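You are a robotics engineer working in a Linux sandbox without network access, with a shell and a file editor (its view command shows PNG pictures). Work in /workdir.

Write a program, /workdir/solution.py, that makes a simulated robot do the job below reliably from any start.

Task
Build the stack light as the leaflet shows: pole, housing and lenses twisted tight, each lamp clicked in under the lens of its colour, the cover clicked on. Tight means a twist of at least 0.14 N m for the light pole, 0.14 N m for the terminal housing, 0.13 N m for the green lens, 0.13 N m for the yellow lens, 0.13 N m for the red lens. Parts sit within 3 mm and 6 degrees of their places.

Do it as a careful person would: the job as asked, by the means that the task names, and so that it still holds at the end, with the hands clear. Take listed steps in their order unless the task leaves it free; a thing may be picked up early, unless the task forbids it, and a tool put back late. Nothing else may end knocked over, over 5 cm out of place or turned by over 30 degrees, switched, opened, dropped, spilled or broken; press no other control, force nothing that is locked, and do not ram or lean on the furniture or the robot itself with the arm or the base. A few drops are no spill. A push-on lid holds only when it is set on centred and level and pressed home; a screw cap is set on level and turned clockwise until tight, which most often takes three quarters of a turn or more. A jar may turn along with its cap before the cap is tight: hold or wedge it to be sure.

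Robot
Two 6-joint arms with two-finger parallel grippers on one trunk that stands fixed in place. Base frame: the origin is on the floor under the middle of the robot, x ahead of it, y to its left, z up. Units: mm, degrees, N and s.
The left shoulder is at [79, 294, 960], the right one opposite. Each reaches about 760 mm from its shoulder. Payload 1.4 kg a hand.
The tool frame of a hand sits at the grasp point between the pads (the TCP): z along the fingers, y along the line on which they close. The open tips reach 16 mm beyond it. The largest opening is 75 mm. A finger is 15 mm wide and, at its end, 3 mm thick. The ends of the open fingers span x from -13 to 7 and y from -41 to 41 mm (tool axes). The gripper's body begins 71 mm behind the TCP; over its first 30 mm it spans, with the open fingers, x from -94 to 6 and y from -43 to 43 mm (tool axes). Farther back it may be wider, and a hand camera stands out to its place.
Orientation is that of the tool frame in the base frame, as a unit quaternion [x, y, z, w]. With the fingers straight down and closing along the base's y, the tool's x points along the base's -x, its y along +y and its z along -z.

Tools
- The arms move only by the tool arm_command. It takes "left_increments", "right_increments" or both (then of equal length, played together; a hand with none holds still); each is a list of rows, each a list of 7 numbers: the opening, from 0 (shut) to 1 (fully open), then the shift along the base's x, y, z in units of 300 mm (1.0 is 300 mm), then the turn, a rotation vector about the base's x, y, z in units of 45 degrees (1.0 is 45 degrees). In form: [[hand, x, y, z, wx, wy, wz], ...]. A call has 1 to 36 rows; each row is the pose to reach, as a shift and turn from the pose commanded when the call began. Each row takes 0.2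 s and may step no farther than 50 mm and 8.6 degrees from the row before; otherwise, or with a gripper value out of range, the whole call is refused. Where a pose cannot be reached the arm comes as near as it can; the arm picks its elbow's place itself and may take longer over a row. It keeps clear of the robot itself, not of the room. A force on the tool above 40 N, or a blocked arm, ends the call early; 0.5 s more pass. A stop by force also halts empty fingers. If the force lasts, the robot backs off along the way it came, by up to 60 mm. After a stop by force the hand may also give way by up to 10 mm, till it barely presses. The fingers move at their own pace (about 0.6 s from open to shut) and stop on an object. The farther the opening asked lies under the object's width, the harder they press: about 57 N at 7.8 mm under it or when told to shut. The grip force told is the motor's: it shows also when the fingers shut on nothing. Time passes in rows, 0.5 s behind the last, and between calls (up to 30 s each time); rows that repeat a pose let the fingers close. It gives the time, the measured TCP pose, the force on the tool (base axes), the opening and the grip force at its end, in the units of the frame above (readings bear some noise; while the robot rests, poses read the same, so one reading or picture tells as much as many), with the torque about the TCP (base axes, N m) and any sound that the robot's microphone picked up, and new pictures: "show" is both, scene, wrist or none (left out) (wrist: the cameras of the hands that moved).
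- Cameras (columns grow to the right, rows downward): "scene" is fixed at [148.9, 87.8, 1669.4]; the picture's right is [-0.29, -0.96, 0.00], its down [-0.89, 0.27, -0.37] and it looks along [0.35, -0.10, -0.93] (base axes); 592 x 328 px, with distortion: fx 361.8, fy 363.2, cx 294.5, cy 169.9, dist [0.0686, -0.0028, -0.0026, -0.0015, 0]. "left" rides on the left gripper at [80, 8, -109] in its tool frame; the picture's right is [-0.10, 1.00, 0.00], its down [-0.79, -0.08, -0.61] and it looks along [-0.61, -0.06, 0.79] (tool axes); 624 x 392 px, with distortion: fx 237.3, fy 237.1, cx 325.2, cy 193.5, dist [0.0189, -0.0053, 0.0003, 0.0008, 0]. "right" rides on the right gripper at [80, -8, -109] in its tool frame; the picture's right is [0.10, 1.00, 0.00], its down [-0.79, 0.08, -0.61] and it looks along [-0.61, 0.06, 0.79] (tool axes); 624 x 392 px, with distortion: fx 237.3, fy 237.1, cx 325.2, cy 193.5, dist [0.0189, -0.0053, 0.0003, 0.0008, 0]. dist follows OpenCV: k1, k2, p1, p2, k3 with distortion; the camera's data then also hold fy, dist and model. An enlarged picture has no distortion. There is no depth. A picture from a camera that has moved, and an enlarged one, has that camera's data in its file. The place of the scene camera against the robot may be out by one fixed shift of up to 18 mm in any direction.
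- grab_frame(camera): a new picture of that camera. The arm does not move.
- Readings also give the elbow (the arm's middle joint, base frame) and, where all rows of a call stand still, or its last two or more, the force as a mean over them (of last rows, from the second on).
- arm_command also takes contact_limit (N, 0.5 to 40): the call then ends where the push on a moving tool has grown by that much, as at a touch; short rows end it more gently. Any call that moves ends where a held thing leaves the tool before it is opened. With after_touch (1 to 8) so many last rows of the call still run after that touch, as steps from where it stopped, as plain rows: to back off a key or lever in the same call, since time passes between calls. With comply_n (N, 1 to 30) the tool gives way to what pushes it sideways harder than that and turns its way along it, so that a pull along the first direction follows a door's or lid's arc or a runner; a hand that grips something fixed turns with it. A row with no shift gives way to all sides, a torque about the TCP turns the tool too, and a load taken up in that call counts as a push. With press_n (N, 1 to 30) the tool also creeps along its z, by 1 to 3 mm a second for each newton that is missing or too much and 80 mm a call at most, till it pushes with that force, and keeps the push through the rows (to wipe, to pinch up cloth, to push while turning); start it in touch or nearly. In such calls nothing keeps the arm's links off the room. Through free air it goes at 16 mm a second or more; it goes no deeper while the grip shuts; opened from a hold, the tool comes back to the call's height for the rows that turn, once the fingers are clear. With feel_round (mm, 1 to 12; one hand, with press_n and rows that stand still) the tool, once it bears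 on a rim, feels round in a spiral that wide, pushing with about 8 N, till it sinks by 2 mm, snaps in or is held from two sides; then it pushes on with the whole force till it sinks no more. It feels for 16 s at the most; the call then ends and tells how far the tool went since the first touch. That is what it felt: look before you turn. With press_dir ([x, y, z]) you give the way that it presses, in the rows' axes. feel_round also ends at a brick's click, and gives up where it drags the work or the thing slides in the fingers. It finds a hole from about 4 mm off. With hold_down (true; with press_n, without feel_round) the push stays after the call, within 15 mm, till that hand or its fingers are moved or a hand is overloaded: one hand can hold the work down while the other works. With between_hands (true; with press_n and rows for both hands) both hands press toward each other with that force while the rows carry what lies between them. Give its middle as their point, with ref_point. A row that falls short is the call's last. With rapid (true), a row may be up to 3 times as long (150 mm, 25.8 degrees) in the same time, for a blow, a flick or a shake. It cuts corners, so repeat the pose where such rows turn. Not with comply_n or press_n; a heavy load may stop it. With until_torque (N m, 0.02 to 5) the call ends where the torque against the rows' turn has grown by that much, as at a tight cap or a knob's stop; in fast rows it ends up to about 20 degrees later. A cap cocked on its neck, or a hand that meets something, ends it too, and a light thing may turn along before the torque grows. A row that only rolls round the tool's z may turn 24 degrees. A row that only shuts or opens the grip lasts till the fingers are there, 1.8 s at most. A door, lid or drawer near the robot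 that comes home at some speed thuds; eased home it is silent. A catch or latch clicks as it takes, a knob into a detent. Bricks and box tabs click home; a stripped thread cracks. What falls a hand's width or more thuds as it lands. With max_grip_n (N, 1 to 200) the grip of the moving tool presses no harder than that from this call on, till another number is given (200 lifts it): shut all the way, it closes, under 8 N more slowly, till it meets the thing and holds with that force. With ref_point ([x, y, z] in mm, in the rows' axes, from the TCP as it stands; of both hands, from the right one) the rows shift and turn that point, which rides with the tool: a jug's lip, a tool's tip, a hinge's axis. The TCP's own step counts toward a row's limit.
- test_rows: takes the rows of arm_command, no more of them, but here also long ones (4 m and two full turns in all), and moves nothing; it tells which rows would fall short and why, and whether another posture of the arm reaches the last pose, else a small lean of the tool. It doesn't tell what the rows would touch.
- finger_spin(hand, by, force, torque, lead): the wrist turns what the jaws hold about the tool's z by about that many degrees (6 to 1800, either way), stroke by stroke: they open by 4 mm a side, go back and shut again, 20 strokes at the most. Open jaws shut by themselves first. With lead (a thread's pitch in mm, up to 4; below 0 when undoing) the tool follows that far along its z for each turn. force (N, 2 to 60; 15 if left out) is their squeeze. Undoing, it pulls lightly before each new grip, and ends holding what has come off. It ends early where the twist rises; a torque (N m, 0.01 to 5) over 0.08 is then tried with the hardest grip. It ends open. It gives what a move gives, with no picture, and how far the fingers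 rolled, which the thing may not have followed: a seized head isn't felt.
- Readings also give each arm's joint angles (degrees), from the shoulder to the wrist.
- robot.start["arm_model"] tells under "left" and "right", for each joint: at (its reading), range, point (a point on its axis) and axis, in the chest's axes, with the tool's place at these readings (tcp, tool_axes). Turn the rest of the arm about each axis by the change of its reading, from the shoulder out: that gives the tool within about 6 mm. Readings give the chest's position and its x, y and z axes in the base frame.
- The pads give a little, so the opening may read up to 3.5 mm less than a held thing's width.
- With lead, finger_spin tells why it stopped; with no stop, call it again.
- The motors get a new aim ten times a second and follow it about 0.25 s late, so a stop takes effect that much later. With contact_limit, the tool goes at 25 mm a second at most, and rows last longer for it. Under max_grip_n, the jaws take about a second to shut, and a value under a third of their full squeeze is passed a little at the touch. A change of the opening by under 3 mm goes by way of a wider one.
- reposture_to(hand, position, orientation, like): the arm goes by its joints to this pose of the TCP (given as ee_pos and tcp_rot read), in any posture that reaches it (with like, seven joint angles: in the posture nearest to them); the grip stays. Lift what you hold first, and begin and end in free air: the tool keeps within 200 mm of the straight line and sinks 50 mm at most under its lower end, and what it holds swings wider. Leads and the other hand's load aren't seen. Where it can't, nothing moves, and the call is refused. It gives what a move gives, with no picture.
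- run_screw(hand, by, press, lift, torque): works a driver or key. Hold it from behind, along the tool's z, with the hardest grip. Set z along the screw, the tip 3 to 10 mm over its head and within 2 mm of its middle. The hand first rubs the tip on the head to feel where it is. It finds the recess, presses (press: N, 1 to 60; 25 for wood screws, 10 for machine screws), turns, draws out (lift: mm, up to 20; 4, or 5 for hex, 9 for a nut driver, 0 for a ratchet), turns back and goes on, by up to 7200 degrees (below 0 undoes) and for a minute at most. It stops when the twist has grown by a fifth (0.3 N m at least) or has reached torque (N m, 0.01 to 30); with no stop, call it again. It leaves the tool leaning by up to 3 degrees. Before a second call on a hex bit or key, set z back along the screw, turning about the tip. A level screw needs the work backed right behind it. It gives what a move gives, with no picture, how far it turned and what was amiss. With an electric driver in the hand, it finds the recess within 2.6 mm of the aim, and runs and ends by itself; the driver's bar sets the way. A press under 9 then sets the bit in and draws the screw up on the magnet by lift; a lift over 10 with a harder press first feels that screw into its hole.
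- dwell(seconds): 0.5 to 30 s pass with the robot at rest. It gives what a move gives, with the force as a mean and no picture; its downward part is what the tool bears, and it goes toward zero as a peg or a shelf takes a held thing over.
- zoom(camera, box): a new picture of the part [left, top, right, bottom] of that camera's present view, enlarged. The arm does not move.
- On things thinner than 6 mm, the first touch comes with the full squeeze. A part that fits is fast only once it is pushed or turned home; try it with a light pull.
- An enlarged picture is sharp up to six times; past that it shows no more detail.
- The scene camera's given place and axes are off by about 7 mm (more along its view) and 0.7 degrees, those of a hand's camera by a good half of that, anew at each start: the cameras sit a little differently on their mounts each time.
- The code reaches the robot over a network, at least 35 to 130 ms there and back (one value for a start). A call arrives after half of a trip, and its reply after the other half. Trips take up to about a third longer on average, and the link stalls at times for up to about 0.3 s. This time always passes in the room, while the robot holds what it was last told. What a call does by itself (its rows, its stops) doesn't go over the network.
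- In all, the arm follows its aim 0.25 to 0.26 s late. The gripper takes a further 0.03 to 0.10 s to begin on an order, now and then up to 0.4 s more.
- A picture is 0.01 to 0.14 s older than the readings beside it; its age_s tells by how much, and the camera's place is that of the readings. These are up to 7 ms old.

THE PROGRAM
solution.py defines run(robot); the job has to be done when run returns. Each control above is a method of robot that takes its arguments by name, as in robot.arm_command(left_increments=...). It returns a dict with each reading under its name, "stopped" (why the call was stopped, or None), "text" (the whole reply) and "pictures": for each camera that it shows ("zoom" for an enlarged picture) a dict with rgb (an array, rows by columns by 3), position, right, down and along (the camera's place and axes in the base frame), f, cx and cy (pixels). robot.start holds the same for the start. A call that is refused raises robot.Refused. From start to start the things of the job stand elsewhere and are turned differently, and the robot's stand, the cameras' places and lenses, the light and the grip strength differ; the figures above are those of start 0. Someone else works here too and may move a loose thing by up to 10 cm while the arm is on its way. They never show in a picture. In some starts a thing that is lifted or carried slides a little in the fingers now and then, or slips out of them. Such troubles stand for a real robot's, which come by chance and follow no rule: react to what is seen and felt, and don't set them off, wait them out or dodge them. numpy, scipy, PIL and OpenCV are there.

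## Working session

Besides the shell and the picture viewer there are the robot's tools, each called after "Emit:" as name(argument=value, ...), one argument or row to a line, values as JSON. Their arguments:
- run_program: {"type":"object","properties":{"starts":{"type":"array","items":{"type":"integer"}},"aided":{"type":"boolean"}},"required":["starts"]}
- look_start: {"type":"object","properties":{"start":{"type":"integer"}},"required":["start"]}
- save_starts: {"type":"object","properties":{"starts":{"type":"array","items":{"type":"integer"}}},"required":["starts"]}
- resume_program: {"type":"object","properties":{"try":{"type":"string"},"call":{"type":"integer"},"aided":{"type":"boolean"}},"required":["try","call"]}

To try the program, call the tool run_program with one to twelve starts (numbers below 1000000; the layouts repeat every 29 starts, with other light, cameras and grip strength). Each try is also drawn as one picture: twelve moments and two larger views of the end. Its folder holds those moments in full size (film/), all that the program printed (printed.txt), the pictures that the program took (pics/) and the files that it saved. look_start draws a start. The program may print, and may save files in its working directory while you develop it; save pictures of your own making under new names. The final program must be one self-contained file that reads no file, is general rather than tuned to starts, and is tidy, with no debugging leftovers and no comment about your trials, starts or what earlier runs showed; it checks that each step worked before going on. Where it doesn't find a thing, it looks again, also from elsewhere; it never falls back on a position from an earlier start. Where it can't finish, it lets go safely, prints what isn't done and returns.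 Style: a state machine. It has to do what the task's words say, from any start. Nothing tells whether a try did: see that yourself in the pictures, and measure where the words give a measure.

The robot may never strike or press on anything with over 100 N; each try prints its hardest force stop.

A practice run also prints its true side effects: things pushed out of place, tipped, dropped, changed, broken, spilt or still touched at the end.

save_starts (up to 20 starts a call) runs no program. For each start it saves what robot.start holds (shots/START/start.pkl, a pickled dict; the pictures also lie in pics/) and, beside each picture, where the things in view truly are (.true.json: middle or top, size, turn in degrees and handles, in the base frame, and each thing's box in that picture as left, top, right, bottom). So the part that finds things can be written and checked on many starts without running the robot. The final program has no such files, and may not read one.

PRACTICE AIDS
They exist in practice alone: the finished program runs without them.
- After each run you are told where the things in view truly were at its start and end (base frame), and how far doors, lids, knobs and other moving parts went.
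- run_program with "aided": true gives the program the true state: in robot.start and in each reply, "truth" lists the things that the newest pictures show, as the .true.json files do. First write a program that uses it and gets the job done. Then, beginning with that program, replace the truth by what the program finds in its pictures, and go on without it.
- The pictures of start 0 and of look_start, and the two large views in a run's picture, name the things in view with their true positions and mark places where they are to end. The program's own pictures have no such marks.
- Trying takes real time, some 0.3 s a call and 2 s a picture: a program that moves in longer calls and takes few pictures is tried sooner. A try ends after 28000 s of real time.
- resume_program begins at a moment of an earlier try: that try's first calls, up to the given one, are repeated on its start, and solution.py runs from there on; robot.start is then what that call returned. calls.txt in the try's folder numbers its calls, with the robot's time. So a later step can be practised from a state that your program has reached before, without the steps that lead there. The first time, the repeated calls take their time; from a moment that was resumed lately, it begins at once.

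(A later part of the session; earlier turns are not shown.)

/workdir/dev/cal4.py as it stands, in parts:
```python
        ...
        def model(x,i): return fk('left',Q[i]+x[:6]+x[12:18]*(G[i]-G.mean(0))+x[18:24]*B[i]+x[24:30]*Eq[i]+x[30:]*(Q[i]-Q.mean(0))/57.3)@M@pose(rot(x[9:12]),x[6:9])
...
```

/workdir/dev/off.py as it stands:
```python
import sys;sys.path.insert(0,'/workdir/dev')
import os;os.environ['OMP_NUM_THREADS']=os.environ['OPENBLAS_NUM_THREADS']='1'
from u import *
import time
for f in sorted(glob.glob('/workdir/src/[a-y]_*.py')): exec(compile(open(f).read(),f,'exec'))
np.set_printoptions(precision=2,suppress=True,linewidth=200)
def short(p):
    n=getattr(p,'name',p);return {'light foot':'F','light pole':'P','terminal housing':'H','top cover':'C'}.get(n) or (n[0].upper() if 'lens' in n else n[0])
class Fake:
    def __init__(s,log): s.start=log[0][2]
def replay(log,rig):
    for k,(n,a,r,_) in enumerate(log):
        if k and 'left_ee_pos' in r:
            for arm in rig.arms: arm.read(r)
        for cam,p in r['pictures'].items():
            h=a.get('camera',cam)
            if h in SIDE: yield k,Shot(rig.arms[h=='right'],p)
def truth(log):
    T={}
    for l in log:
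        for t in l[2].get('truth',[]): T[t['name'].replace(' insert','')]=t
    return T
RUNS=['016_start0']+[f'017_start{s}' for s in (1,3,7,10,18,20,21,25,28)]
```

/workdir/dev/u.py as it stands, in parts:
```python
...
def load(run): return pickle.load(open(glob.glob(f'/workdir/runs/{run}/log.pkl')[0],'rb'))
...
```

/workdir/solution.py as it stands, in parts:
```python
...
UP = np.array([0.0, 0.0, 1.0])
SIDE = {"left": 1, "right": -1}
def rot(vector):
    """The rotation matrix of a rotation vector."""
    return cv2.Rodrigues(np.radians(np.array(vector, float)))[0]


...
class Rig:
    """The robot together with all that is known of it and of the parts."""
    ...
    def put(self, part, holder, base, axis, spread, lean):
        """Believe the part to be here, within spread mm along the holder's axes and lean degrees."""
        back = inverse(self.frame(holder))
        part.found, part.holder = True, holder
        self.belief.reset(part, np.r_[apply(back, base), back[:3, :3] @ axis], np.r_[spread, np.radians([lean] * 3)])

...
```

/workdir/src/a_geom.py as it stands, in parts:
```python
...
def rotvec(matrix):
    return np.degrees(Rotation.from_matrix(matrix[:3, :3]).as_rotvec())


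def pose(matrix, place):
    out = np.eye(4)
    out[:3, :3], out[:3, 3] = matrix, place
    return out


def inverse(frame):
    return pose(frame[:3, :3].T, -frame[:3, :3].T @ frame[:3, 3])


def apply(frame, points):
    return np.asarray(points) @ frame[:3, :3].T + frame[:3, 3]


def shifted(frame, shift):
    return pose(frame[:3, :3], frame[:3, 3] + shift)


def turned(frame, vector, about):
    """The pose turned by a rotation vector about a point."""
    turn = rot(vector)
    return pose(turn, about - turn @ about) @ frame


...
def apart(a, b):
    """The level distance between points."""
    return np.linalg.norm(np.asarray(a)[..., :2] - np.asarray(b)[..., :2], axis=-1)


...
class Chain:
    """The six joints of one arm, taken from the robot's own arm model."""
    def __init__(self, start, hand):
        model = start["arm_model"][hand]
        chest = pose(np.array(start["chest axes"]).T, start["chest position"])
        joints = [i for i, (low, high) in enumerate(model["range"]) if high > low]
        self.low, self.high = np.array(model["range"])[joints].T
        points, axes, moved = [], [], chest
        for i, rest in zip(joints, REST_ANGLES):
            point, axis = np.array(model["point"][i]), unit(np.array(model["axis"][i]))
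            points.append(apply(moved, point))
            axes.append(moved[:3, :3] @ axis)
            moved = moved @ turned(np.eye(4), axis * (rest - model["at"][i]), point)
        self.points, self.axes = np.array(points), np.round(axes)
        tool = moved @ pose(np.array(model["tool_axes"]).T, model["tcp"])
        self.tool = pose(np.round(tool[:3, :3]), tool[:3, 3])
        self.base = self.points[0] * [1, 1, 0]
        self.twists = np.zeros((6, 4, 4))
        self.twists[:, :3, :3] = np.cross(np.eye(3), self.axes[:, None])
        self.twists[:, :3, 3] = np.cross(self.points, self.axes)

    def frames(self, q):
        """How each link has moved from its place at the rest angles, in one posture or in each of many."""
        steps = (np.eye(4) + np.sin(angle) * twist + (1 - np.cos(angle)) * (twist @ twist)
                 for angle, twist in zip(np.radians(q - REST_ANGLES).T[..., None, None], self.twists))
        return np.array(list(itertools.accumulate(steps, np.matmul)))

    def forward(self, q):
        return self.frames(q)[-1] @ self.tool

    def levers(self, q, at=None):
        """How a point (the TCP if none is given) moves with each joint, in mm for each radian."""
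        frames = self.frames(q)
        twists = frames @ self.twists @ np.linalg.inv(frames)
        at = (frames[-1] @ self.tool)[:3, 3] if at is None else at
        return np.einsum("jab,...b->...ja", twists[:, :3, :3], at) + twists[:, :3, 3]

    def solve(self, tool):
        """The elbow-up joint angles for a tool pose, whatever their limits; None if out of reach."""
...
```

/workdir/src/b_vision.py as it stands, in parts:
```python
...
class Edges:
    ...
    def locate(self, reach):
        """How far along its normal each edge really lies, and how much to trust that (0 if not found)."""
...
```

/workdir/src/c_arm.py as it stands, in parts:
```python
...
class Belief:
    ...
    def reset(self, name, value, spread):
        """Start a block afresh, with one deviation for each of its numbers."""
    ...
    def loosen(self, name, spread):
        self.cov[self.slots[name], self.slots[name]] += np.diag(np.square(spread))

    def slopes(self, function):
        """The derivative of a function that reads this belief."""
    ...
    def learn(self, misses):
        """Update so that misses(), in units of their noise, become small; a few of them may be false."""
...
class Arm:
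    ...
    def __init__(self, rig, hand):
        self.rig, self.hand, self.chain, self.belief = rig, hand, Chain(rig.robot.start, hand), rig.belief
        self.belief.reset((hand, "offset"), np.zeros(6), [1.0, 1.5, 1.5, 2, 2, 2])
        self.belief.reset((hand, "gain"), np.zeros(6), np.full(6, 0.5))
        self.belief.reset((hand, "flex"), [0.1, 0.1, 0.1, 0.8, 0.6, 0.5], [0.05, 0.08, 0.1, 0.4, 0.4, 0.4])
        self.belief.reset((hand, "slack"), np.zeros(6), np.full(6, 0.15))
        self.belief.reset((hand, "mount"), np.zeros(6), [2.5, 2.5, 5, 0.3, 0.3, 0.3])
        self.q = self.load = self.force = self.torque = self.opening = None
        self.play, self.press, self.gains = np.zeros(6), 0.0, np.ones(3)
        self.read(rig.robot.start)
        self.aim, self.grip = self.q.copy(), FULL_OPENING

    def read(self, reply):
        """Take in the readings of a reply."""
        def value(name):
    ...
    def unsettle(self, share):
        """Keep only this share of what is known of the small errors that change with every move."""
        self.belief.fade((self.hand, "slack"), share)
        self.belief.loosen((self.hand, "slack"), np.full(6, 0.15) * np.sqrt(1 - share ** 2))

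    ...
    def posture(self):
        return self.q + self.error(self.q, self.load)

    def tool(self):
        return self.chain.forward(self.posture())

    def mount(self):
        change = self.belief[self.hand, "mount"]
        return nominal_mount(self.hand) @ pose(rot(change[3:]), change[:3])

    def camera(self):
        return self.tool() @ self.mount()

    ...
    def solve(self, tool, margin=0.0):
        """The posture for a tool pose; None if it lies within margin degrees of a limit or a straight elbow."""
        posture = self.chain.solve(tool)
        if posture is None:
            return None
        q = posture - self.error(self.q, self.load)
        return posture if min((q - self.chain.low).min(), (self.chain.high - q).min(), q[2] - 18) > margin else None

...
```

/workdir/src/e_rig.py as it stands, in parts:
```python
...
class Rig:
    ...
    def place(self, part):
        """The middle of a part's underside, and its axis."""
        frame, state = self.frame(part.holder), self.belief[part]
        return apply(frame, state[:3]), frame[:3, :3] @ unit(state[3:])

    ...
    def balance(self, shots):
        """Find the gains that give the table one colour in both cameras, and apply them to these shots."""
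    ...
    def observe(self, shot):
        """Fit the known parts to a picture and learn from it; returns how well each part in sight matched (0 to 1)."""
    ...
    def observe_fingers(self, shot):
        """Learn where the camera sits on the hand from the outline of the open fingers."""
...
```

View /workdir/dev/v.png

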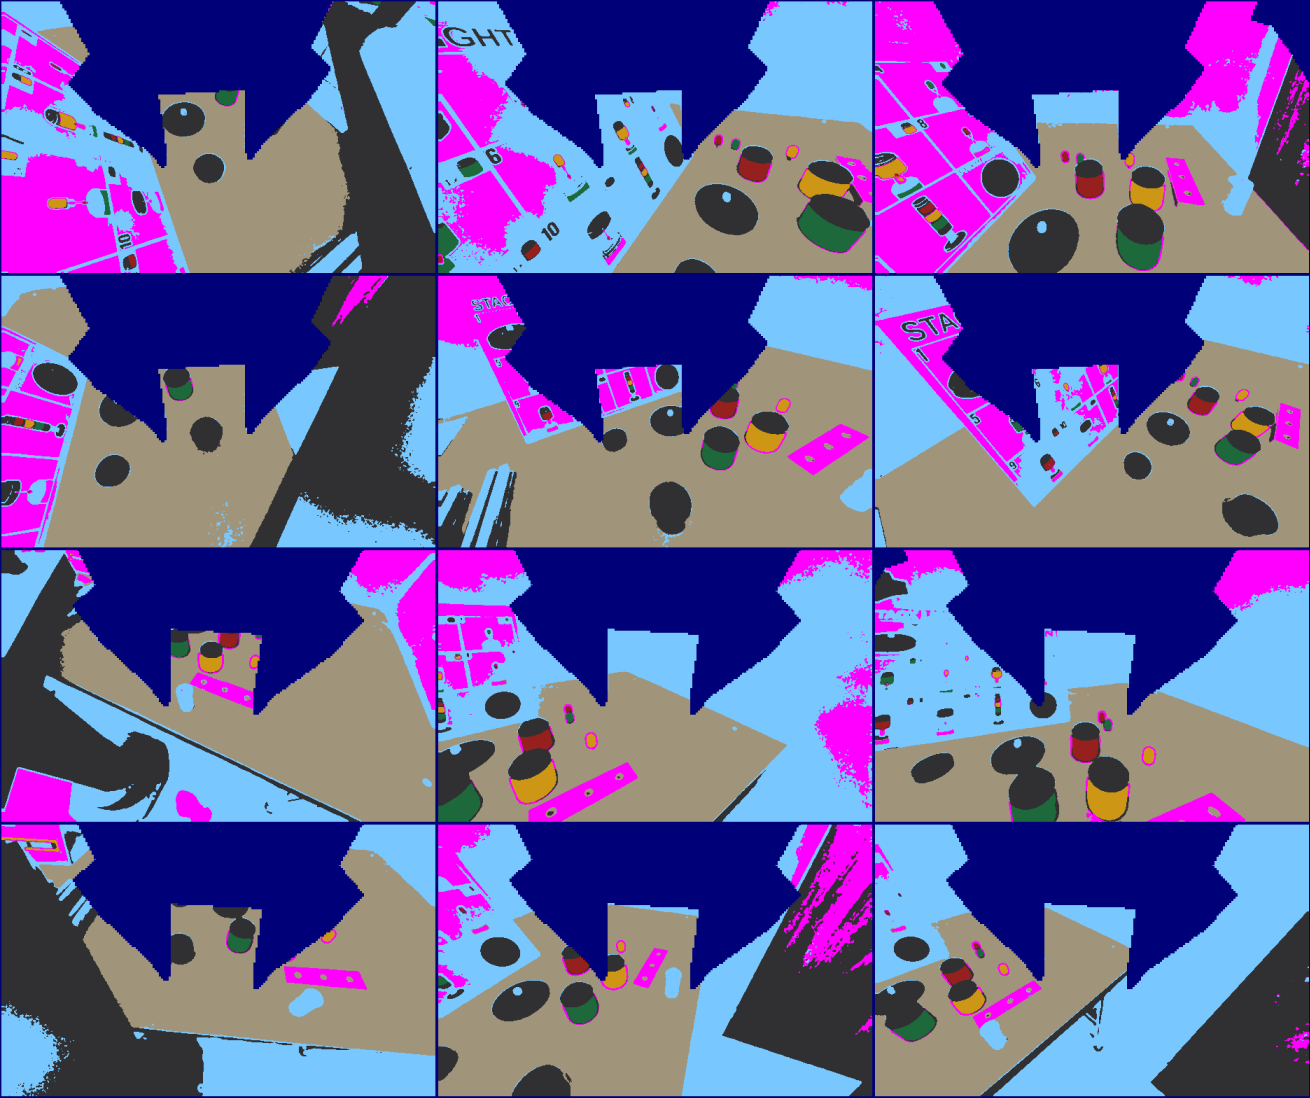

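```bash
cd /workdir; cat > dev/t9.py <<'E'
from off import *
import off
for run in sys.argv[1:]:
  for aided in (1,0):
    log=load(run)[:26];rig=Rig(Fake(log));T=truth(log)
    if aided: print(log[0][2]['chest position'],log[0][2]['chest axes'],[a.chain.base for a in rig.arms],rig.arms[0].load)
    shots=[s for k,s in replay(log,rig)];rig.balance(shots)
    fs=[rig.observe_fingers(s) for s in shots[:2]]
    def tr(kind,*a):
        if kind=='observe': print('  ',a[0].arm.hand,rig.belief[a[0].arm.hand,'slack'],np.mean(list(a[3].values())).round(2))
    off.trace=tr
    if aided:
        for p in rig.parts: rig.put(p,None,T[p.name]['centre'][:2]+[740],UP,[.4,.4,.05],.05)
        for s in shots: s.arm.unsettle(0.);rig.observe(s)
    else: rig.locate(shots,10)
    for k in rig.belief.slots:
        if isinstance(k,tuple) and k[1]!='slack': print(k,rig.belief[k])
E
python3 dev/t9.py 017_start18
```

```text
[-0.1, -0.2, 960.1] [[1.0, -0.0002, 0.0], [0.0002, 1.0, 0.0], [0.0, 0.0, 1.0]] [array([ 59.96, 299.79,   0.  ]), array([  59.84, -300.21,    0.  ])] [ 0.    8.41  5.3   0.2   0.   -0.  ]
   right [-0.01 -0.01  0.01 -0.   -0.    0.03] 0.86
   left [-0.01  0.05 -0.07  0.04  0.01  0.01] 0.92
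   left [-0.07  0.03  0.05  0.02  0.03 -0.01] 0.98
   left [ 0.21  0.2   0.12 -0.06 -0.15  0.16] 0.98
   left [-0.23 -0.34  0.15  0.24 -0.12 -0.43] 0.87
   left [-0.23 -0.05  0.24  0.34  0.97 -0.53] 0.99
   left [-0.32 -0.01  0.19  0.03  0.15 -0.23] 0.9
   left [ 0.11  0.26 -0.11 -0.35 -0.3   0.63] 0.98
   right [-0.08 -0.02 -0.05 -0.03 -0.02  0.01] 0.93
   right [-0.   -0.04 -0.05 -0.04 -0.27  0.04] 0.92
   right [ 0.07 -0.04  0.08  0.02 -0.01 -0.08] 0.96
   right [-0.07  0.1   0.19  0.08  0.29  0.08] 0.92
   right [ 0.05  0.1   0.12 -0.    0.11  0.04] 0.91
   right [-0.04 -0.02 -0.11  0.05 -0.26 -0.07] 0.87
('left', 'offset') [-0.77  3.82 -5.52  6.62  1.99  1.65]
('left', 'gain') [-2.26 -1.16  0.54 -0.12  0.06 -0.8 ]
('left', 'flex') [ 0.1  -0.11  0.08 -0.01  0.54  0.5 ]
('left', 'mount') [-1.72  3.99 -4.87  0.28 -0.14  0.26]
('right', 'offset') [-0.49 -0.72  1.47 -1.02 -0.25  4.66]
('right', 'gain') [ 0.35  0.19 -0.27  0.31  0.24  0.08]
('right', 'flex') [0.1  0.11 0.04 0.56 0.5  0.5 ]
('right', 'mount') [ 1.45  1.7   1.92  0.16  0.03 -0.  ]
   right [ 0.07  0.04 -0.01 -0.05  0.13 -0.06] 0.86
   left [-0.02  0.04 -0.01 -0.02  0.01 -0.04] 0.93
   left [ 0.01  0.04  0.   -0.06 -0.   -0.03] 0.98
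   left [ 0.04  0.09 -0.03 -0.1  -0.02  0.05] 0.98
   left [ 0.02 -0.11 -0.02  0.08 -0.03 -0.03] 0.94
   left [ 0.01 -0.01  0.05  0.12  0.14 -0.04] 1.0
   left [-0.01  0.1   0.02  0.01  0.03  0.01] 0.9
   left [ 0.   -0.03 -0.01  0.01 -0.07 -0.05] 0.98
   right [-0.08 -0.04 -0.03  0.01 -0.03  0.02] 0.93
   right [-0.02 -0.06 -0.04 -0.02 -0.16 -0.04] 0.92
   right [ 0.11 -0.01  0.05  0.01  0.12 -0.15] 0.96
   right [-0.03  0.13  0.12  0.01  0.23  0.08] 0.91
   right [ 0.07  0.16  0.08 -0.03  0.2   0.02] 0.9
   right [-0.05 -0.04 -0.05  0.07 -0.25 -0.03] 0.88
('left', 'offset') [-2.21  0.12  0.53  5.27  1.66  1.92]
('left', 'gain') [-0.01 -0.28  0.2   0.26 -0.44 -0.05]
('left', 'flex') [0.1  0.03 0.07 0.49 0.76 0.5 ]
('left', 'mount') [-2.84  3.72 -5.53  0.02  0.26  0.12]
('right', 'offset') [ 2.14 -0.29  0.89 -0.88 -0.26  4.81]
('right', 'gain') [ 0.05  0.32 -0.1   0.3  -0.01  0.05]
('right', 'flex') [0.1  0.1  0.02 0.49 0.6  0.5 ]
('right', 'mount') [ 1.82  1.84  1.76  0.21 -0.1   0.05]
```

```bash
cd /workdir; cat > dev/t10.py <<'E'
# per-view camera poses from the true layout, with their information matrices
from off import *
out={}
for run in RUNS:
    log=load(run)[:26];rig=Rig(Fake(log));T=truth(log)
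    shots=[s for k,s in replay(log,rig)];rig.balance(shots)
    for s in shots[:2]: rig.observe_fingers(s)
    mounts={a.hand:a.mount() for a in rig.arms}
    rig.locate(shots,10)
    ok=[p for p in rig.parts if p.found and apart(rig.place(p)[0],T[p.name]['centre'])<40]
    A=np.array([rig.place(p)[0][:2] for p in ok]);B=np.array([T[p.name]['centre'][:2] for p in ok],float)
    a,b=A-A.mean(0),B-B.mean(0);th=np.degrees(np.arctan2((a[:,0]*b[:,1]-a[:,1]*b[:,0]).sum(),(a*b).sum()));R=rot([0,0,th]);W=pose(R,np.r_[B.mean(0),0]-R@np.r_[A.mean(0),0])
    print(run,'rot',round(th,2),'res',np.linalg.norm(apply(W,np.c_[A,A[:,0]*0])[:,:2]-B,axis=1).max().round(1),'scale',(np.linalg.norm(a)/np.linalg.norm(b)).round(4),[ (apply(W,x.chain.base)-x.chain.base)[:2] for x in rig.arms],[rig.belief[x.hand,'offset'] for x in rig.arms])
    V=[]
    for s in shots:
        s.arm.unsettle(0.);rig.belief.loosen((s.arm.hand,'slack'),np.full(6,.6));m,c=rig.belief.mean.copy(),rig.belief.cov.copy();sc=rig.observe(s)
        V.append((s.arm.hand,s.arm.q,s.arm.load,s.arm.play,W@s.arm.camera(),len(sc)));rig.belief.mean,rig.belief.cov=m,c
    out[run]=(log[0][2]|{'pictures':None},mounts,V)
pickle.dump(out,open('dev/cams.pkl','wb'))
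E
python3 dev/t10.py
```

```text
016_start0 rot 0.56 res 0.6 scale 1.0003 [array([-4.45, -1.58]), array([ 1.45, -1.55])] [array([ 0.45, -0.24,  0.26, -1.4 ,  0.2 ,  0.01]), array([-1.42, -0.46,  1.13, -0.76, -2.19,  3.05])]
017_start1 rot -0.62 res 0.8 scale 1.0017 [array([-7.81, -0.32]), array([-14.35,  -0.29])] [array([-0.33,  0.36, -0.76, -1.26,  1.17, -0.6 ]), array([ 0.02, -0.1 , -0.12, -3.36, -1.44, -0.41])]
017_start3 rot 0.33 res 0.8 scale 0.9998 [array([-2.35, -0.87]), array([ 1.1 , -0.87])] [array([ 0.11, -0.01,  0.38, -0.9 , -0.27, -0.89]), array([-0.62,  0.24,  0.14,  0.14, -0.9 , -0.17])]
017_start7 rot 0.12 res 0.6 scale 0.9992 [array([11.81,  3.67]), array([13.09,  3.67])] [array([-0.89, -0.01,  0.74,  1.92, -2.62,  3.32]), array([-0.14, -0.34,  1.58,  1.6 ,  1.  , -0.54])]
017_start10 rot -0.76 res 0.8 scale 0.999 [array([ 4.94, -0.21]), array([-2.97, -0.15])] [array([-0.71,  0.11,  0.17,  0.76,  0.27, -0.3 ]), array([ 0.88, -0.03,  0.3 , -1.04,  0.52,  0.9 ])]
017_start18 rot -2.48 res 0.6 scale 1.0005 [array([25.1 , -1.87]), array([-0.91, -1.3 ])] [array([-2.21,  0.12,  0.53,  5.27,  1.66,  1.92]), array([ 2.14, -0.29,  0.89, -0.88, -0.26,  4.81])]
017_start20 rot 0.81 res 1.1 scale 1.0006 [array([0.48, 3.21]), array([8.93, 3.27])] [array([ 0.48,  0.02, -0.07, -0.01, -1.86, -0.93]), array([-0.55, -0.06,  0.14,  1.75,  1.5 , -2.3 ])]
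017_start21 rot 2.25 res 0.9 scale 0.9996 [array([-4.06,  0.21]), array([19.46,  0.66])] [array([ 2.7 , -0.17, -0.09, -1.35,  1.19,  0.2 ]), array([-1.55,  0.21,  0.73,  3.28,  1.05, -2.7 ])]
017_start25 rot 1.75 res 0.7 scale 1.0014 [array([-9.52,  2.26]), array([8.78, 2.54])] [array([ 1.3 ,  0.51,  0.2 , -3.19, -0.8 ,  1.99]), array([-2.19, -0.1 ,  0.56,  1.73,  0.07,  0.25])]
017_start28 rot 0.19 res 1.2 scale 0.9966 [array([9.41, 0.59]), array([11.4 ,  0.59])] [array([-0.29, -0.1 ,  1.49,  0.57, -1.1 ,  2.13]), array([-0.01, -0.2 ,  0.86,  1.58,  0.72,  1.9 ])]
```

```bash
cd /workdir; cat > dev/t11.py <<'E'
from off import *
from scipy.optimize import least_squares
D=pickle.load(open('dev/cams.pkl','rb'))
tot={}
for run,(st,mounts,V) in D.items():
  for hand in SIDE:
    ch=Chain(st,hand);W=[v for v in V if v[0]==hand and v[5]>=3];line=f'{run[9:]:>2}{hand[0]}'
    for name in('none','base','tool','sep','all'):
        def res(x):
            r=[]
            for _,q,load,play,C,n in W:
                e=x[:6]+play+np.array([.1,.1,.1,.8,.6,.5])*(load-[0,10,5,0,0,0]);T=ch.forward(q+e)
                if name in('base','all'): T=shifted(T,x[6:9])
                if name in('tool','all'): T=shifted(T,T[:3,:3]@x[9:12])
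                if name in('sep','all'): T=shifted(T,x[12]*(ch.forward(q)-ch.forward(q+x[:6]))[:3,3])
                E=inverse(C)@T@mounts[hand];r+=list(apply(E,[0,0,300])-[0,0,300])+list(rotvec(E)*5)
            return np.r_[r,x/np.r_[[4]*6,[30]*6,2]]
        f=least_squares(res,np.zeros(13));e=np.sqrt(np.mean(f.fun[:-13]**2));tot.setdefault(name,[]).append(e);line+=f' {name} {e:.2f}'
        if name=='base': xb=f.x.copy()
    with np.printoptions(precision=1): print(line,'off',xb[:6],'base',xb[6:9],'all',f.x[6:],'tcp err',(W[0][4]@inverse(mounts[hand])-ch.forward(W[0][1]))[:3,3])
print({k:np.mean(v).round(2) for k,v in tot.items()})
E
python3 dev/t11.py
```

```text
 0l none 1.14 base 1.07 tool 1.02 sep 1.10 all 0.88 off [ 0.3 -1.  -0.5 -0.   0.3  0.3] base [-1.8  0.1 -7.3] all [-2.9 -1.6  5.2  0.7  0.8  6.2 -0.5] tcp err [-0.1 -1.   0.3]
 0r none 1.30 base 1.09 tool 1.11 sep 1.25 all 0.92 off [-0.4 -0.5 -0.3  0.2 -2.1  3.5] base [ 1.  -4.8 -4.6] all [-0.4 -2.6 11.8  0.1 -1.5  7.1  0. ] tcp err [-0.4  1.5  0.8]
 1l none 1.23 base 1.01 tool 1.15 sep 1.20 all 0.82 off [ 0.5 -0.4 -0.8 -0.4  1.2 -0.3] base [-4.6 -0.2 -5.4] all [-5.7 -2.9 10.1  1.4  1.   7.  -0.5] tcp err [ 0.2 -1.1  0.7]
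 1r none 2.59 base 1.34 tool 2.45 sep 2.58 all 1.13 off [-0.4 -1.  -0.5 -2.6 -1.4 -0.3] base [-12.8  -0.9  -5.7] all [-13.9  -0.    9.5   0.2  -0.3   6.9  -0.1] tcp err [-0.8 -5.8 -0.6]
 3l none 1.28 base 1.27 tool 1.18 sep 1.24 all 1.11 off [ 0.1 -0.8  0.2 -0.3 -0.2 -0.6] base [ 0.8 -0.  -3.9] all [-0.1 -1.3  9.6  0.9  0.   6.2 -0.8] tcp err [ 0.3 -0.3  0.6]
 3r none 1.64 base 1.53 tool 1.55 sep 1.63 all 1.43 off [-0.1 -0.8  0.3  0.3 -0.9 -0.1] base [ 3.4 -1.4 -3.2] all [ 2.7 -0.7 11.9  0.6 -0.3  6.3 -0.4] tcp err [1.6 0.5 0.6]
 7l none 2.44 base 1.04 tool 2.17 sep 2.42 all 0.88 off [-0.5 -0.9 -0.3  3.7 -2.6  3.8] base [14.8  6.1 -9.2] all [13.7  3.8  8.6  1.2  0.4  7.3  0.2] tcp err [-0.1  2.2  1.1]
 7r none 2.21 base 1.07 tool 1.91 sep 2.21 all 0.87 off [ 0.4 -0.9  0.5  2.6  1.  -0.1] base [14.4  0.9 -5.7] all [13.5  2.6  6.2  1.  -1.4  7.   0.3] tcp err [ 2.5 -6.6 -1.1]
10l none 1.64 base 1.12 tool 1.41 sep 1.63 all 0.95 off [ 0.3 -0.9  0.5  1.2  0.3 -0. ] base [ 8.8 -0.3 -3.9] all [ 7.5 -1.6  6.7  0.6  1.1  6.6  0.4] tcp err [1.2 3.1 0.5]
10r none 1.26 base 1.24 tool 1.14 sep 1.22 all 1.03 off [ 0.4 -0.8  0.6 -1.   0.5  1.2] base [-0.1 -1.1 -1.9] all [-1.2  0.2  9.2  0.8 -0.8  7.4 -0.6] tcp err [-0.2  1.4  0.3]
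18l none 3.82 base 0.96 tool 3.52 sep 3.82 all 0.77 off [ 0.7 -0.2 -0.5  6.9  1.6  2.4] base [27.1  0.9 -7.8] all [26.5 -1.   4.3  1.4  1.1  5.8  0.2] tcp err [1.2 6.2 2. ]
18r none 1.55 base 1.38 tool 1.39 sep 1.55 all 1.18 off [ 0.2 -0.6  0.3 -0.5 -0.2  5.3] base [ 0.5 -4.7 -2.5] all [-0.4 -2.8 11.7  0.6 -4.9  8.1 -1. ] tcp err [-0.8  1.8 -0.5]
20l none 1.22 base 1.05 tool 1.07 sep 1.21 all 0.90 off [-0.2 -0.7  0.1  0.2 -1.8 -0.7] base [ 3.   2.9 -2.7] all [1.6 1.4 9.4 0.2 0.8 6.7 0.1] tcp err [-0.9  0.4  1.3]
20r none 2.28 base 1.28 tool 1.99 sep 2.28 all 1.11 off [ 0.5 -1.   0.2  2.4  1.6 -2.3] base [12.4  4.4 -5.2] all [12.6  4.9  3.7  1.3 -2.1  5.2  0.5] tcp err [ 4.8 -6.2 -0.2]
21l none 0.98 base 0.91 tool 0.90 sep 0.96 all 0.80 off [ 0.6 -0.9 -0.1 -0.6  1.2  0.2] base [-1.7 -0.  -4.7] all [-2.8 -1.   2.4  0.3  0.3  4.  -0.4] tcp err [0.9 0.4 1. ]
21r none 3.37 base 0.98 tool 2.93 sep 3.37 all 0.72 off [ 0.7 -1.   0.5  4.6  1.  -2.7] base [23.   2.1 -7.8] all [22.7  3.8  4.6  2.1 -1.8  5.9  0.3] tcp err [  3.8 -10.7  -0.7]
25l none 2.97 base 2.71 tool 1.76 sep 2.88 all 0.94 off [ 0.2 -0.1 -3.6  1.  -0.8  2.9] base [ -2.5   7.3 -25. ] all [-9.7  5.   2.1 -6.1  4.2 17.2 -0.6] tcp err [  7.4   0.1 -10.7]
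25r none 1.68 base 0.98 tool 1.42 sep 1.68 all 0.77 off [ 0.1 -0.3 -0.8  3.1  0.1  0.7] base [ 9.7 -1.  -6.9] all [ 9.3  1.1  6.9  1.4 -1.   7.1  0.4] tcp err [ 1.  -4.7  0.4]
28l none 2.49 base 1.67 tool 2.19 sep 2.48 all 1.49 off [ 0.2 -1.3  1.4  1.  -0.9  2.8] base [12.8  3.1 -4. ] all [11.2  0.2 13.2  0.8  1.7  9.1  0.2] tcp err [ 0.9  2.6 -0.9]
28r none 2.30 base 1.26 tool 1.98 sep 2.30 all 1.05 off [ 0.6 -0.9 -0.1  3.1  0.7  2.2] base [14.  -1.5 -7.8] all [13.   0.4  7.4  1.3 -0.4  7.4  0.4] tcp err [ 2.7 -4.8 -0.4]
{'none': np.float64(1.97), 'base': np.float64(1.25), 'tool': np.float64(1.71), 'sep': np.float64(1.95), 'all': np.float64(0.99)}
```

```bash
cd /workdir; python3 - <<'E'
s=open('src/c_arm.py').read()
s=s.replace('''        self.q = self.load = self.force''','''        self.belief.reset((hand, "stand"), np.zeros(3), [20, 20, 20])
        self.belief.reset((hand, "tip"), np.zeros(3), [1.5, 1.5, 6])
        self.q = self.load = self.force''')
s=s.replace('''FULL_OPENING

    def read''','''FULL_OPENING
        self.belief.learn(lambda: (self.tool() - self.chain.forward(self.q))[:3, 3] / 6)

    def read''')
s=s.replace('''    def tool(self):
        return self.chain.forward(self.posture())
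''','''    def tool(self, posture=None):
        """Where the tool truly is, now or in a given posture."""
        tool = self.chain.forward(self.posture() if posture is None else posture)
        return pose(tool[:3, :3], apply(tool, self.belief[self.hand, "tip"]) + self.belief[self.hand, "stand"])
''')
open('src/c_arm.py','w').write(s)
E
cat > dev/t10.py <<'E'
# per-view camera poses, anchored on the true layout
from off import *
out={}
for run in RUNS:
    log=load(run)[:26];rig=Rig(Fake(log));T=truth(log)
    shots=[s for k,s in replay(log,rig)];rig.balance(shots)
    fs=[rig.observe_fingers(s) for s in shots[::-1]]
    mounts={a.hand:a.mount() for a in rig.arms};m0=[rig.belief[a.hand,'mount'].copy() for a in rig.arms]
    for p in rig.parts: rig.put(p,None,T[p.name]['centre'][:2]+[740],UP,[.3,.3,.05],.05)
    sl=[]
    for s in shots: s.arm.unsettle(0.);rig.observe(s);sl.append(rig.belief[s.arm.hand,'slack'].copy())
    print(run,np.min(fs).round(2),'slack',np.sqrt(np.mean(np.square(sl),0)),[rig.belief[a.hand,'tip'] for a in rig.arms],m0[0],m0[1])
    V=[]
    for s in shots:
        s.arm.unsettle(0.);m,c=rig.belief.mean.copy(),rig.belief.cov.copy();rig.belief.loosen((s.arm.hand,'slack'),np.full(6,.6));sc=rig.observe(s)
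        C=s.arm.camera()
        def d():
            E=inverse(C)@s.arm.camera();return np.r_[E[:3,3],rotvec(E)]
        J=rig.belief.slopes(d)
        V.append((s.arm.hand,s.arm.q,s.arm.load,s.arm.play,C,len(sc),J@rig.belief.cov@J.T));rig.belief.mean,rig.belief.cov=m,c
    out[run]=(log[0][2]|{'pictures':None},mounts,V)
pickle.dump(out,open('dev/cams.pkl','wb'))
E
python3 dev/t10.py
```

```text
016_start0 0.75 slack [0.03 0.05 0.04 0.03 0.11 0.06] [array([ 0.12, -0.27, -0.38]), array([ 0.23, -0.07, -0.74])] [-4.76  0.9   4.96  0.27  0.04  0.02] [ 2.22  1.09  3.75 -0.04 -0.2   0.41]
017_start1 0.58 slack [0.03 0.05 0.04 0.03 0.15 0.07] [array([ 0.16, -0.21,  0.37]), array([-0.08,  0.03, -2.97])] [1.27 4.34 2.37 0.4  0.36 0.42] [4.28 0.98 2.07 0.21 0.21 0.09]
017_start3 0.76 slack [0.04 0.06 0.05 0.05 0.2  0.07] [array([ 0.3 , -0.25, -0.17]), array([ 1.19, -0.34, -2.13])] [ 0.37  4.01 -9.38  0.35  0.31 -0.1 ] [ 0.14  1.25 -8.49 -0.28 -0.2  -0.52]
017_start7 0.73 slack [0.02 0.07 0.04 0.05 0.13 0.06] [array([1.07, 0.2 , 1.28]), array([ 1.07, -0.25,  0.9 ])] [-2.5  -0.73 -4.69  0.01 -0.04 -0.  ] [ 1.93 -1.91  2.78  0.08 -0.33  0.09]
017_start10 0.64 slack [0.03 0.05 0.04 0.04 0.16 0.07] [array([ 0.8 ,  0.51, -1.36]), array([ 0.83, -0.41, -0.49])] [-2.79 -1.88  0.53  0.43  0.07  0.04] [ 4.03  1.63  0.49  0.06  0.25 -0.02]
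017_start18 0.75 slack [0.03 0.07 0.04 0.04 0.12 0.06] [array([0.56, 0.01, 0.99]), array([ 0.61, -0.17, -0.64])] [-3.41  3.75 -5.79 -0.06  0.46  0.03] [ 2.29  1.9   2.11  0.37 -0.27  0.09]
017_start20 0.78 slack [0.03 0.05 0.05 0.07 0.15 0.06] [array([ 0.54, -0.45, -1.02]), array([ 0.35, -0.61, -0.36])] [-2.6  -2.52 -3.16  0.08  0.11  0.13] [-2.91  3.66 -1.41  0.14 -0.41 -0.34]
017_start21 0.81 slack [0.03 0.04 0.03 0.04 0.11 0.05] [array([-0.07,  0.15, -2.6 ]), array([ 0.82, -0.07,  0.3 ])] [-0.09 -0.14  1.    0.    0.25  0.07] [ 0.48 -2.46 -5.75  0.72  0.02 -0.1 ]
017_start25 0.52 slack [0.03 0.06 0.05 0.05 0.11 0.04] [array([-0.26,  0.06,  0.01]), array([ 0.67, -0.25,  1.63])] [ 2.29 -0.93 11.62  0.2   0.01 -0.36] [ 0.1  -2.12  2.69  0.07 -0.88 -0.18]
017_start28 0.78 slack [0.03 0.1  0.06 0.07 0.21 0.11] [array([ 0.79,  0.7 , -1.28]), array([ 0.45, -0.24, -1.67])] [-3.23  1.8   3.97  0.23  0.23  0.36] [ 2.98 -0.1   7.98  0.29 -0.72 -0.48]
```

```bash
cd /workdir; cat > dev/t11.py <<'E'
from off import *
from scipy.optimize import least_squares
D=pickle.load(open('dev/cams.pkl','rb'))
names=['flex']*6+['play']*6+['gain']*6+['com']*2
N=0;g=0;chi=0;n=0;per=[]
for run,(st,mounts,V) in D.items():
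  for hand in SIDE:
    ch=Chain(st,hand);W=[v for v in V if v[0]==hand and v[5]>=3][1:]
    Ls=[np.linalg.inv(np.linalg.cholesky(v[6]+np.diag([.3]*3+[.04]*3)**2)) for v in W];Q=[v[1] for v in V if v[0]==hand]
    def res(x):
        r=[];s=x[15:]
        for (_,q,load,play,C,n,cov),L in zip(W,Ls):
            i=[k for k,a in enumerate(Q) if a is q][0];sg=-np.sign(q-Q[i-1])
            T=ch.forward(q);ld=load-.7*9.81e-3*(ch.levers(q,apply(T,[s[18]*10,s[19]*10,0]))-ch.levers(q))[:,2]
            e=x[:6]+play+s[6:12]*sg+(np.array([.1,.1,.1,.8,.6,.5])+s[:6])*(ld-[0,10,5,0,0,0])+s[12:18]*np.radians(q-[25,35,70,60,90,0]);T=shifted(ch.forward(q+e),x[6:9])
            E=inverse(C)@T@mounts[hand]@pose(rot(x[9:12]),x[12:15]);r+=list(L@np.r_[E[:3,3],rotvec(E)])
        return np.r_[r,x[:15]/np.r_[[3]*6,[30]*3,[.15]*3,[.6]*3]]
    f=least_squares(lambda x:res(np.r_[x,np.zeros(20)]),np.zeros(15));x=np.r_[f.x,np.zeros(20)];r=res(x);J=np.array([(res(x+1e-4*e)-r)/1e-4 for e in np.eye(35)]).T
    P=np.eye(len(r))-J[:,:15]@np.linalg.pinv(J[:,:15]);A=P@J[:,15:];N=N+A.T@A;g=g+A.T@r;chi+=r@r;n+=len(r)-15;per.append(f.x)
pr=np.diag(1/np.r_[[.2]*3+[2]*3,[.3]*6,[2]*6,[5]*2]**2);s=-np.linalg.solve(N+pr,g);print(chi/n,(chi+g@s)/n);sd=np.sqrt(np.diag(np.linalg.inv(N+pr)))
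for i in(0,6,12,18): print(names[i],s[i:i+6],sd[i:i+6])
print(np.mean(per,0),np.std(per,0),sep='\n')
E
python3 dev/t11.py
```

```text
6.217004372791784 1.925688341510214
flex [-0.   -0.05 -0.2   1.27  7.82  0.07] [0.2  0.05 0.09 0.15 1.47 2.  ]
play [ 0.01  0.13  0.07  0.01 -0.02  0.1 ] [0.01 0.02 0.01 0.02 0.01 0.01]
gain [-0.01  1.99  0.34  2.35  5.02  0.08] [0.03 0.38 0.28 0.21 0.81 0.02]
com [ 2.51 -0.18] [0.99 0.35]
[ 0.14 -0.88 -1.04  2.37 -0.25  0.77  5.29  0.31 -8.23 -0.23 -0.01  0.01 -0.07 -1.64  1.45]
[0.38 0.34 0.92 2.57 1.23 1.95 9.97 3.59 4.74 0.14 0.07 0.1  0.43 0.52 0.46]
```

```bash
cd /workdir; cat > dev/t11.py <<'E'
from off import *
from scipy.optimize import least_squares
D=pickle.load(open('dev/cams.pkl','rb'))
names=[f'{a}{i+1}' for a in('flex','play','gain') for i in range(6)]+['comx','comy','comz']+[f'link{i+1}{c}' for i in range(1,6) for c in 'xyz']+[f'tw{i+1}{c}' for i in range(0,6) for c in 'xyz']+[f'mnt{c}' for c in 'xyz']+['sagx','sagy','bx','by']
K=len(names);N=0;g=0;chi=0;n=0;per=[];R=[]
for run,(st,mounts,V) in D.items():
  for hand in SIDE:
    ch=Chain(st,hand);W=[v for v in V if v[0]==hand and v[5]>=3][1:]
    Ls=[np.linalg.inv(np.linalg.cholesky(v[6]+np.diag([.3]*3+[.04]*3)**2)) for v in W];Q=[v[1] for v in V if v[0]==hand]
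    def res(x):
        r=[];s=x[15:]
        for (_,q,load,play,C,n,cov),L in zip(W,Ls):
            i=[k for k,a in enumerate(Q) if a is q][0];sg=-np.sign(q-Q[i-1])
            T=ch.forward(q);ld=load-.7*9.81e-3*(ch.levers(q,apply(T,s[18:21]*10))-ch.levers(q))[:,2]
            e=x[:6]+play+s[6:12]*sg+(np.array([.1,.1,.1,.8,.6,.5])+s[:6])*(ld-[0,10,5,0,0,0])+s[12:18]*np.radians(q-[25,35,70,60,90,0]);F=ch.frames(q+e)
            T=shifted(F[5]@ch.tool,x[6:9]+sum(F[k+1][:3,:3]@s[21+3*k:24+3*k] for k in range(5)))
            for k in range(6): T=turned(T,F[k][:3,:3]@s[36+3*k:39+3*k],apply(F[k],ch.points[k]))
            T=turned(T,[s[59],s[60],0],ch.points[0]);T=turned(T,s[57]*np.cross(T[:3,2],-UP)+s[58]*np.cross(T[:3,0],-UP),apply(T,[0,0,-140]))
            E=inverse(C)@T@shifted(mounts[hand],s[54:57])@pose(rot(x[9:12]),x[12:15]);r+=list(L@np.r_[E[:3,3],rotvec(E)])
        return np.r_[r,x[:15]/np.r_[[3]*6,[30]*3,[.15]*3,[.6]*3]]
    f=least_squares(lambda x:res(np.r_[x,np.zeros(K)]),np.zeros(15));x=np.r_[f.x,np.zeros(K)];r=res(x);J=np.array([(res(x+1e-4*e)-r)/1e-4 for e in np.eye(15+K)]).T
    P=np.eye(len(r))-J[:,:15]@np.linalg.pinv(J[:,:15]);A=P@J[:,15:];N=N+A.T@A;g=g+A.T@r;chi+=r@r;n+=len(r)-15;per.append((f.x,np.linalg.pinv(J[:,:15])@J[:,15:]))
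S=[];print(chi/n,n)
for it in range(7):
    def tr(S): s=-np.linalg.solve(N[np.ix_(S,S)]+1e-3*np.eye(len(S)),g[S]);return (chi+g[S]@s)/n,s
    c=sorted((tr(S+[k])[0],k) for k in range(K) if k not in S);S.append(c[0][1]);print([(names[k],round(v,2)) for v,k in c[:4]],tr(S)[1])
    if it in(2,4):
        X=[x-M[:,S]@tr(S)[1] for x,M in per];print(np.mean(X,0),np.std(X,0),sep='\n')
E
python3 dev/t11.py | sed 's/np.float64//g'
```

```text
6.217004372791784 708
[('sagx', (2.52)), ('comz', (2.61)), ('flex3', (2.75)), ('gain4', (2.93))] [-1.57]
[('by', (1.44)), ('tw1y', (2.38)), ('link3x', (2.39)), ('flex3', (2.41))] [-1.28 -0.64]
[('gain4', (1.1)), ('flex2', (1.13)), ('play2', (1.24)), ('gain2', (1.24))] [ 0.32 -0.83  1.11]
[-0.11  0.43  0.7   0.04 -0.36  0.55  4.15  0.31 -0.42 -0.04  0.01  0.01 -0.06  0.01 -0.23]
[0.38 0.27 0.74 2.45 1.27 1.95 9.83 2.88 3.76 0.13 0.07 0.08 0.24 0.42 0.34]
[('flex2', (0.95)), ('play2', (0.99)), ('link4z', (0.99)), ('link5z', (0.99))] [ 0.03 -0.93  0.86 -0.09]
[('play1', (0.91)), ('gain1', (0.92)), ('gain2', (0.93)), ('play6', (0.93))] [-0.06 -0.93  0.78 -0.1   0.03]
[-0.08  0.46  0.16  0.37 -0.4   0.62  3.36  0.29 -1.73 -0.01  0.01  0.01 -0.04  0.05 -0.09]
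[0.38 0.27 0.72 2.46 1.26 1.95 9.86 3.13 3.75 0.13 0.09 0.08 0.19 0.42 0.36]
[('play6', (0.88)), ('gain2', (0.89)), ('link4z', (0.89)), ('link5z', (0.89))] [-0.06 -0.97  0.77 -0.11  0.03 -0.03]
[('gain2', (0.87)), ('link4z', (0.87)), ('link5z', (0.87)), ('gain3', (0.88))] [ 0.01 -0.95  0.73 -0.18  0.03 -0.03  0.58]
```

```bash
cd /workdir; python3 - <<'E'
s=open('src/c_arm.py').read()
s=s.replace('''np.zeros(3), [20, 20, 20])
        self.belief.reset((hand, "tip"), np.zeros(3), [1.5, 1.5, 6])
''','''np.zeros(5), [20, 20, 20, 1.5, 1.5])
''')
a=s.index("    def tool(self, posture=None)");b=s.index("    def mount(self)")
s=s[:a]+'''    def stand(self):
        """How the whole arm is shifted and tipped against its model."""
        x, y, z, roll, pitch = self.belief[self.hand, "stand"]
        return shifted(turned(np.eye(4), [roll, pitch, 0], self.chain.points[0]), [x, y, z])

    def tool(self, posture=None):
        """Where the tool truly is, now or in a given posture."""
        return self.stand() @ self.chain.forward(self.posture() if posture is None else posture)

'''+s[b:]
s=s.replace("posture = self.chain.solve(tool)","posture = self.chain.solve(inverse(self.stand()) @ tool)")
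open('src/c_arm.py','w').write(s)
E
cat > dev/t12.py <<'E'
from off import *
B={};SL=[]
for run in RUNS:
    log=load(run)[:26];rig=Rig(Fake(log));T=truth(log)
    shots=[s for k,s in replay(log,rig)];rig.balance(shots)
    fs=[rig.observe_fingers(s) for s in shots[::-1]]
    for p in rig.parts: rig.put(p,None,T[p.name]['centre'][:2]+[740],UP,[.3,.3,.05],.05)
    for s in shots: s.arm.unsettle(0.);rig.observe(s);SL.append(rig.belief[s.arm.hand,'slack'].copy())
    for k in rig.belief.slots:
        if isinstance(k,tuple): B.setdefault(k[1],[]).append((rig.belief[k].copy(),np.sqrt(np.diag(rig.belief.cov)[rig.belief.slots[k]])))
print('slack',np.sqrt(np.mean(np.square(SL),0)))
for k,v in B.items(): v=np.array(v);print(k,v[:,0].mean(0),v[:,0].std(0),v[:,1].mean(0))
E
python3 dev/t12.py
```

```text
slack [0.04 0.04 0.03 0.05 0.03 0.03]
offset [-0.07  0.76  0.21  0.2  -0.38  0.65] [0.37 0.35 0.45 2.08 1.31 1.92] [0.17 0.45 0.63 0.65 0.19 0.19]
gain [-0.02 -0.1   0.06  0.32  0.04  0.03] [0.05 0.05 0.1  0.07 0.11 0.06] [0.25 0.44 0.4  0.35 0.44 0.14]
flex [0.1  0.07 0.09 0.56 0.58 0.5 ] [0.   0.01 0.02 0.06 0.04 0.  ] [0.05 0.07 0.09 0.28 0.39 0.4 ]
slack [ 0.02  0.01  0.05  0.07 -0.02 -0.03] [0.02 0.02 0.02 0.03 0.03 0.03] [0.11 0.13 0.12 0.12 0.11 0.12]
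mount [ 0.    0.62  0.38  0.17 -0.04 -0.02] [2.62 2.18 5.21 0.22 0.32 0.26] [0.27 0.11 0.13 0.06 0.1  0.05]
stand [ 3.3   0.45 -0.83  0.01 -0.96] [9.87 2.86 1.51 0.19 0.34] [1.47 1.23 3.05 0.22 0.22]
```

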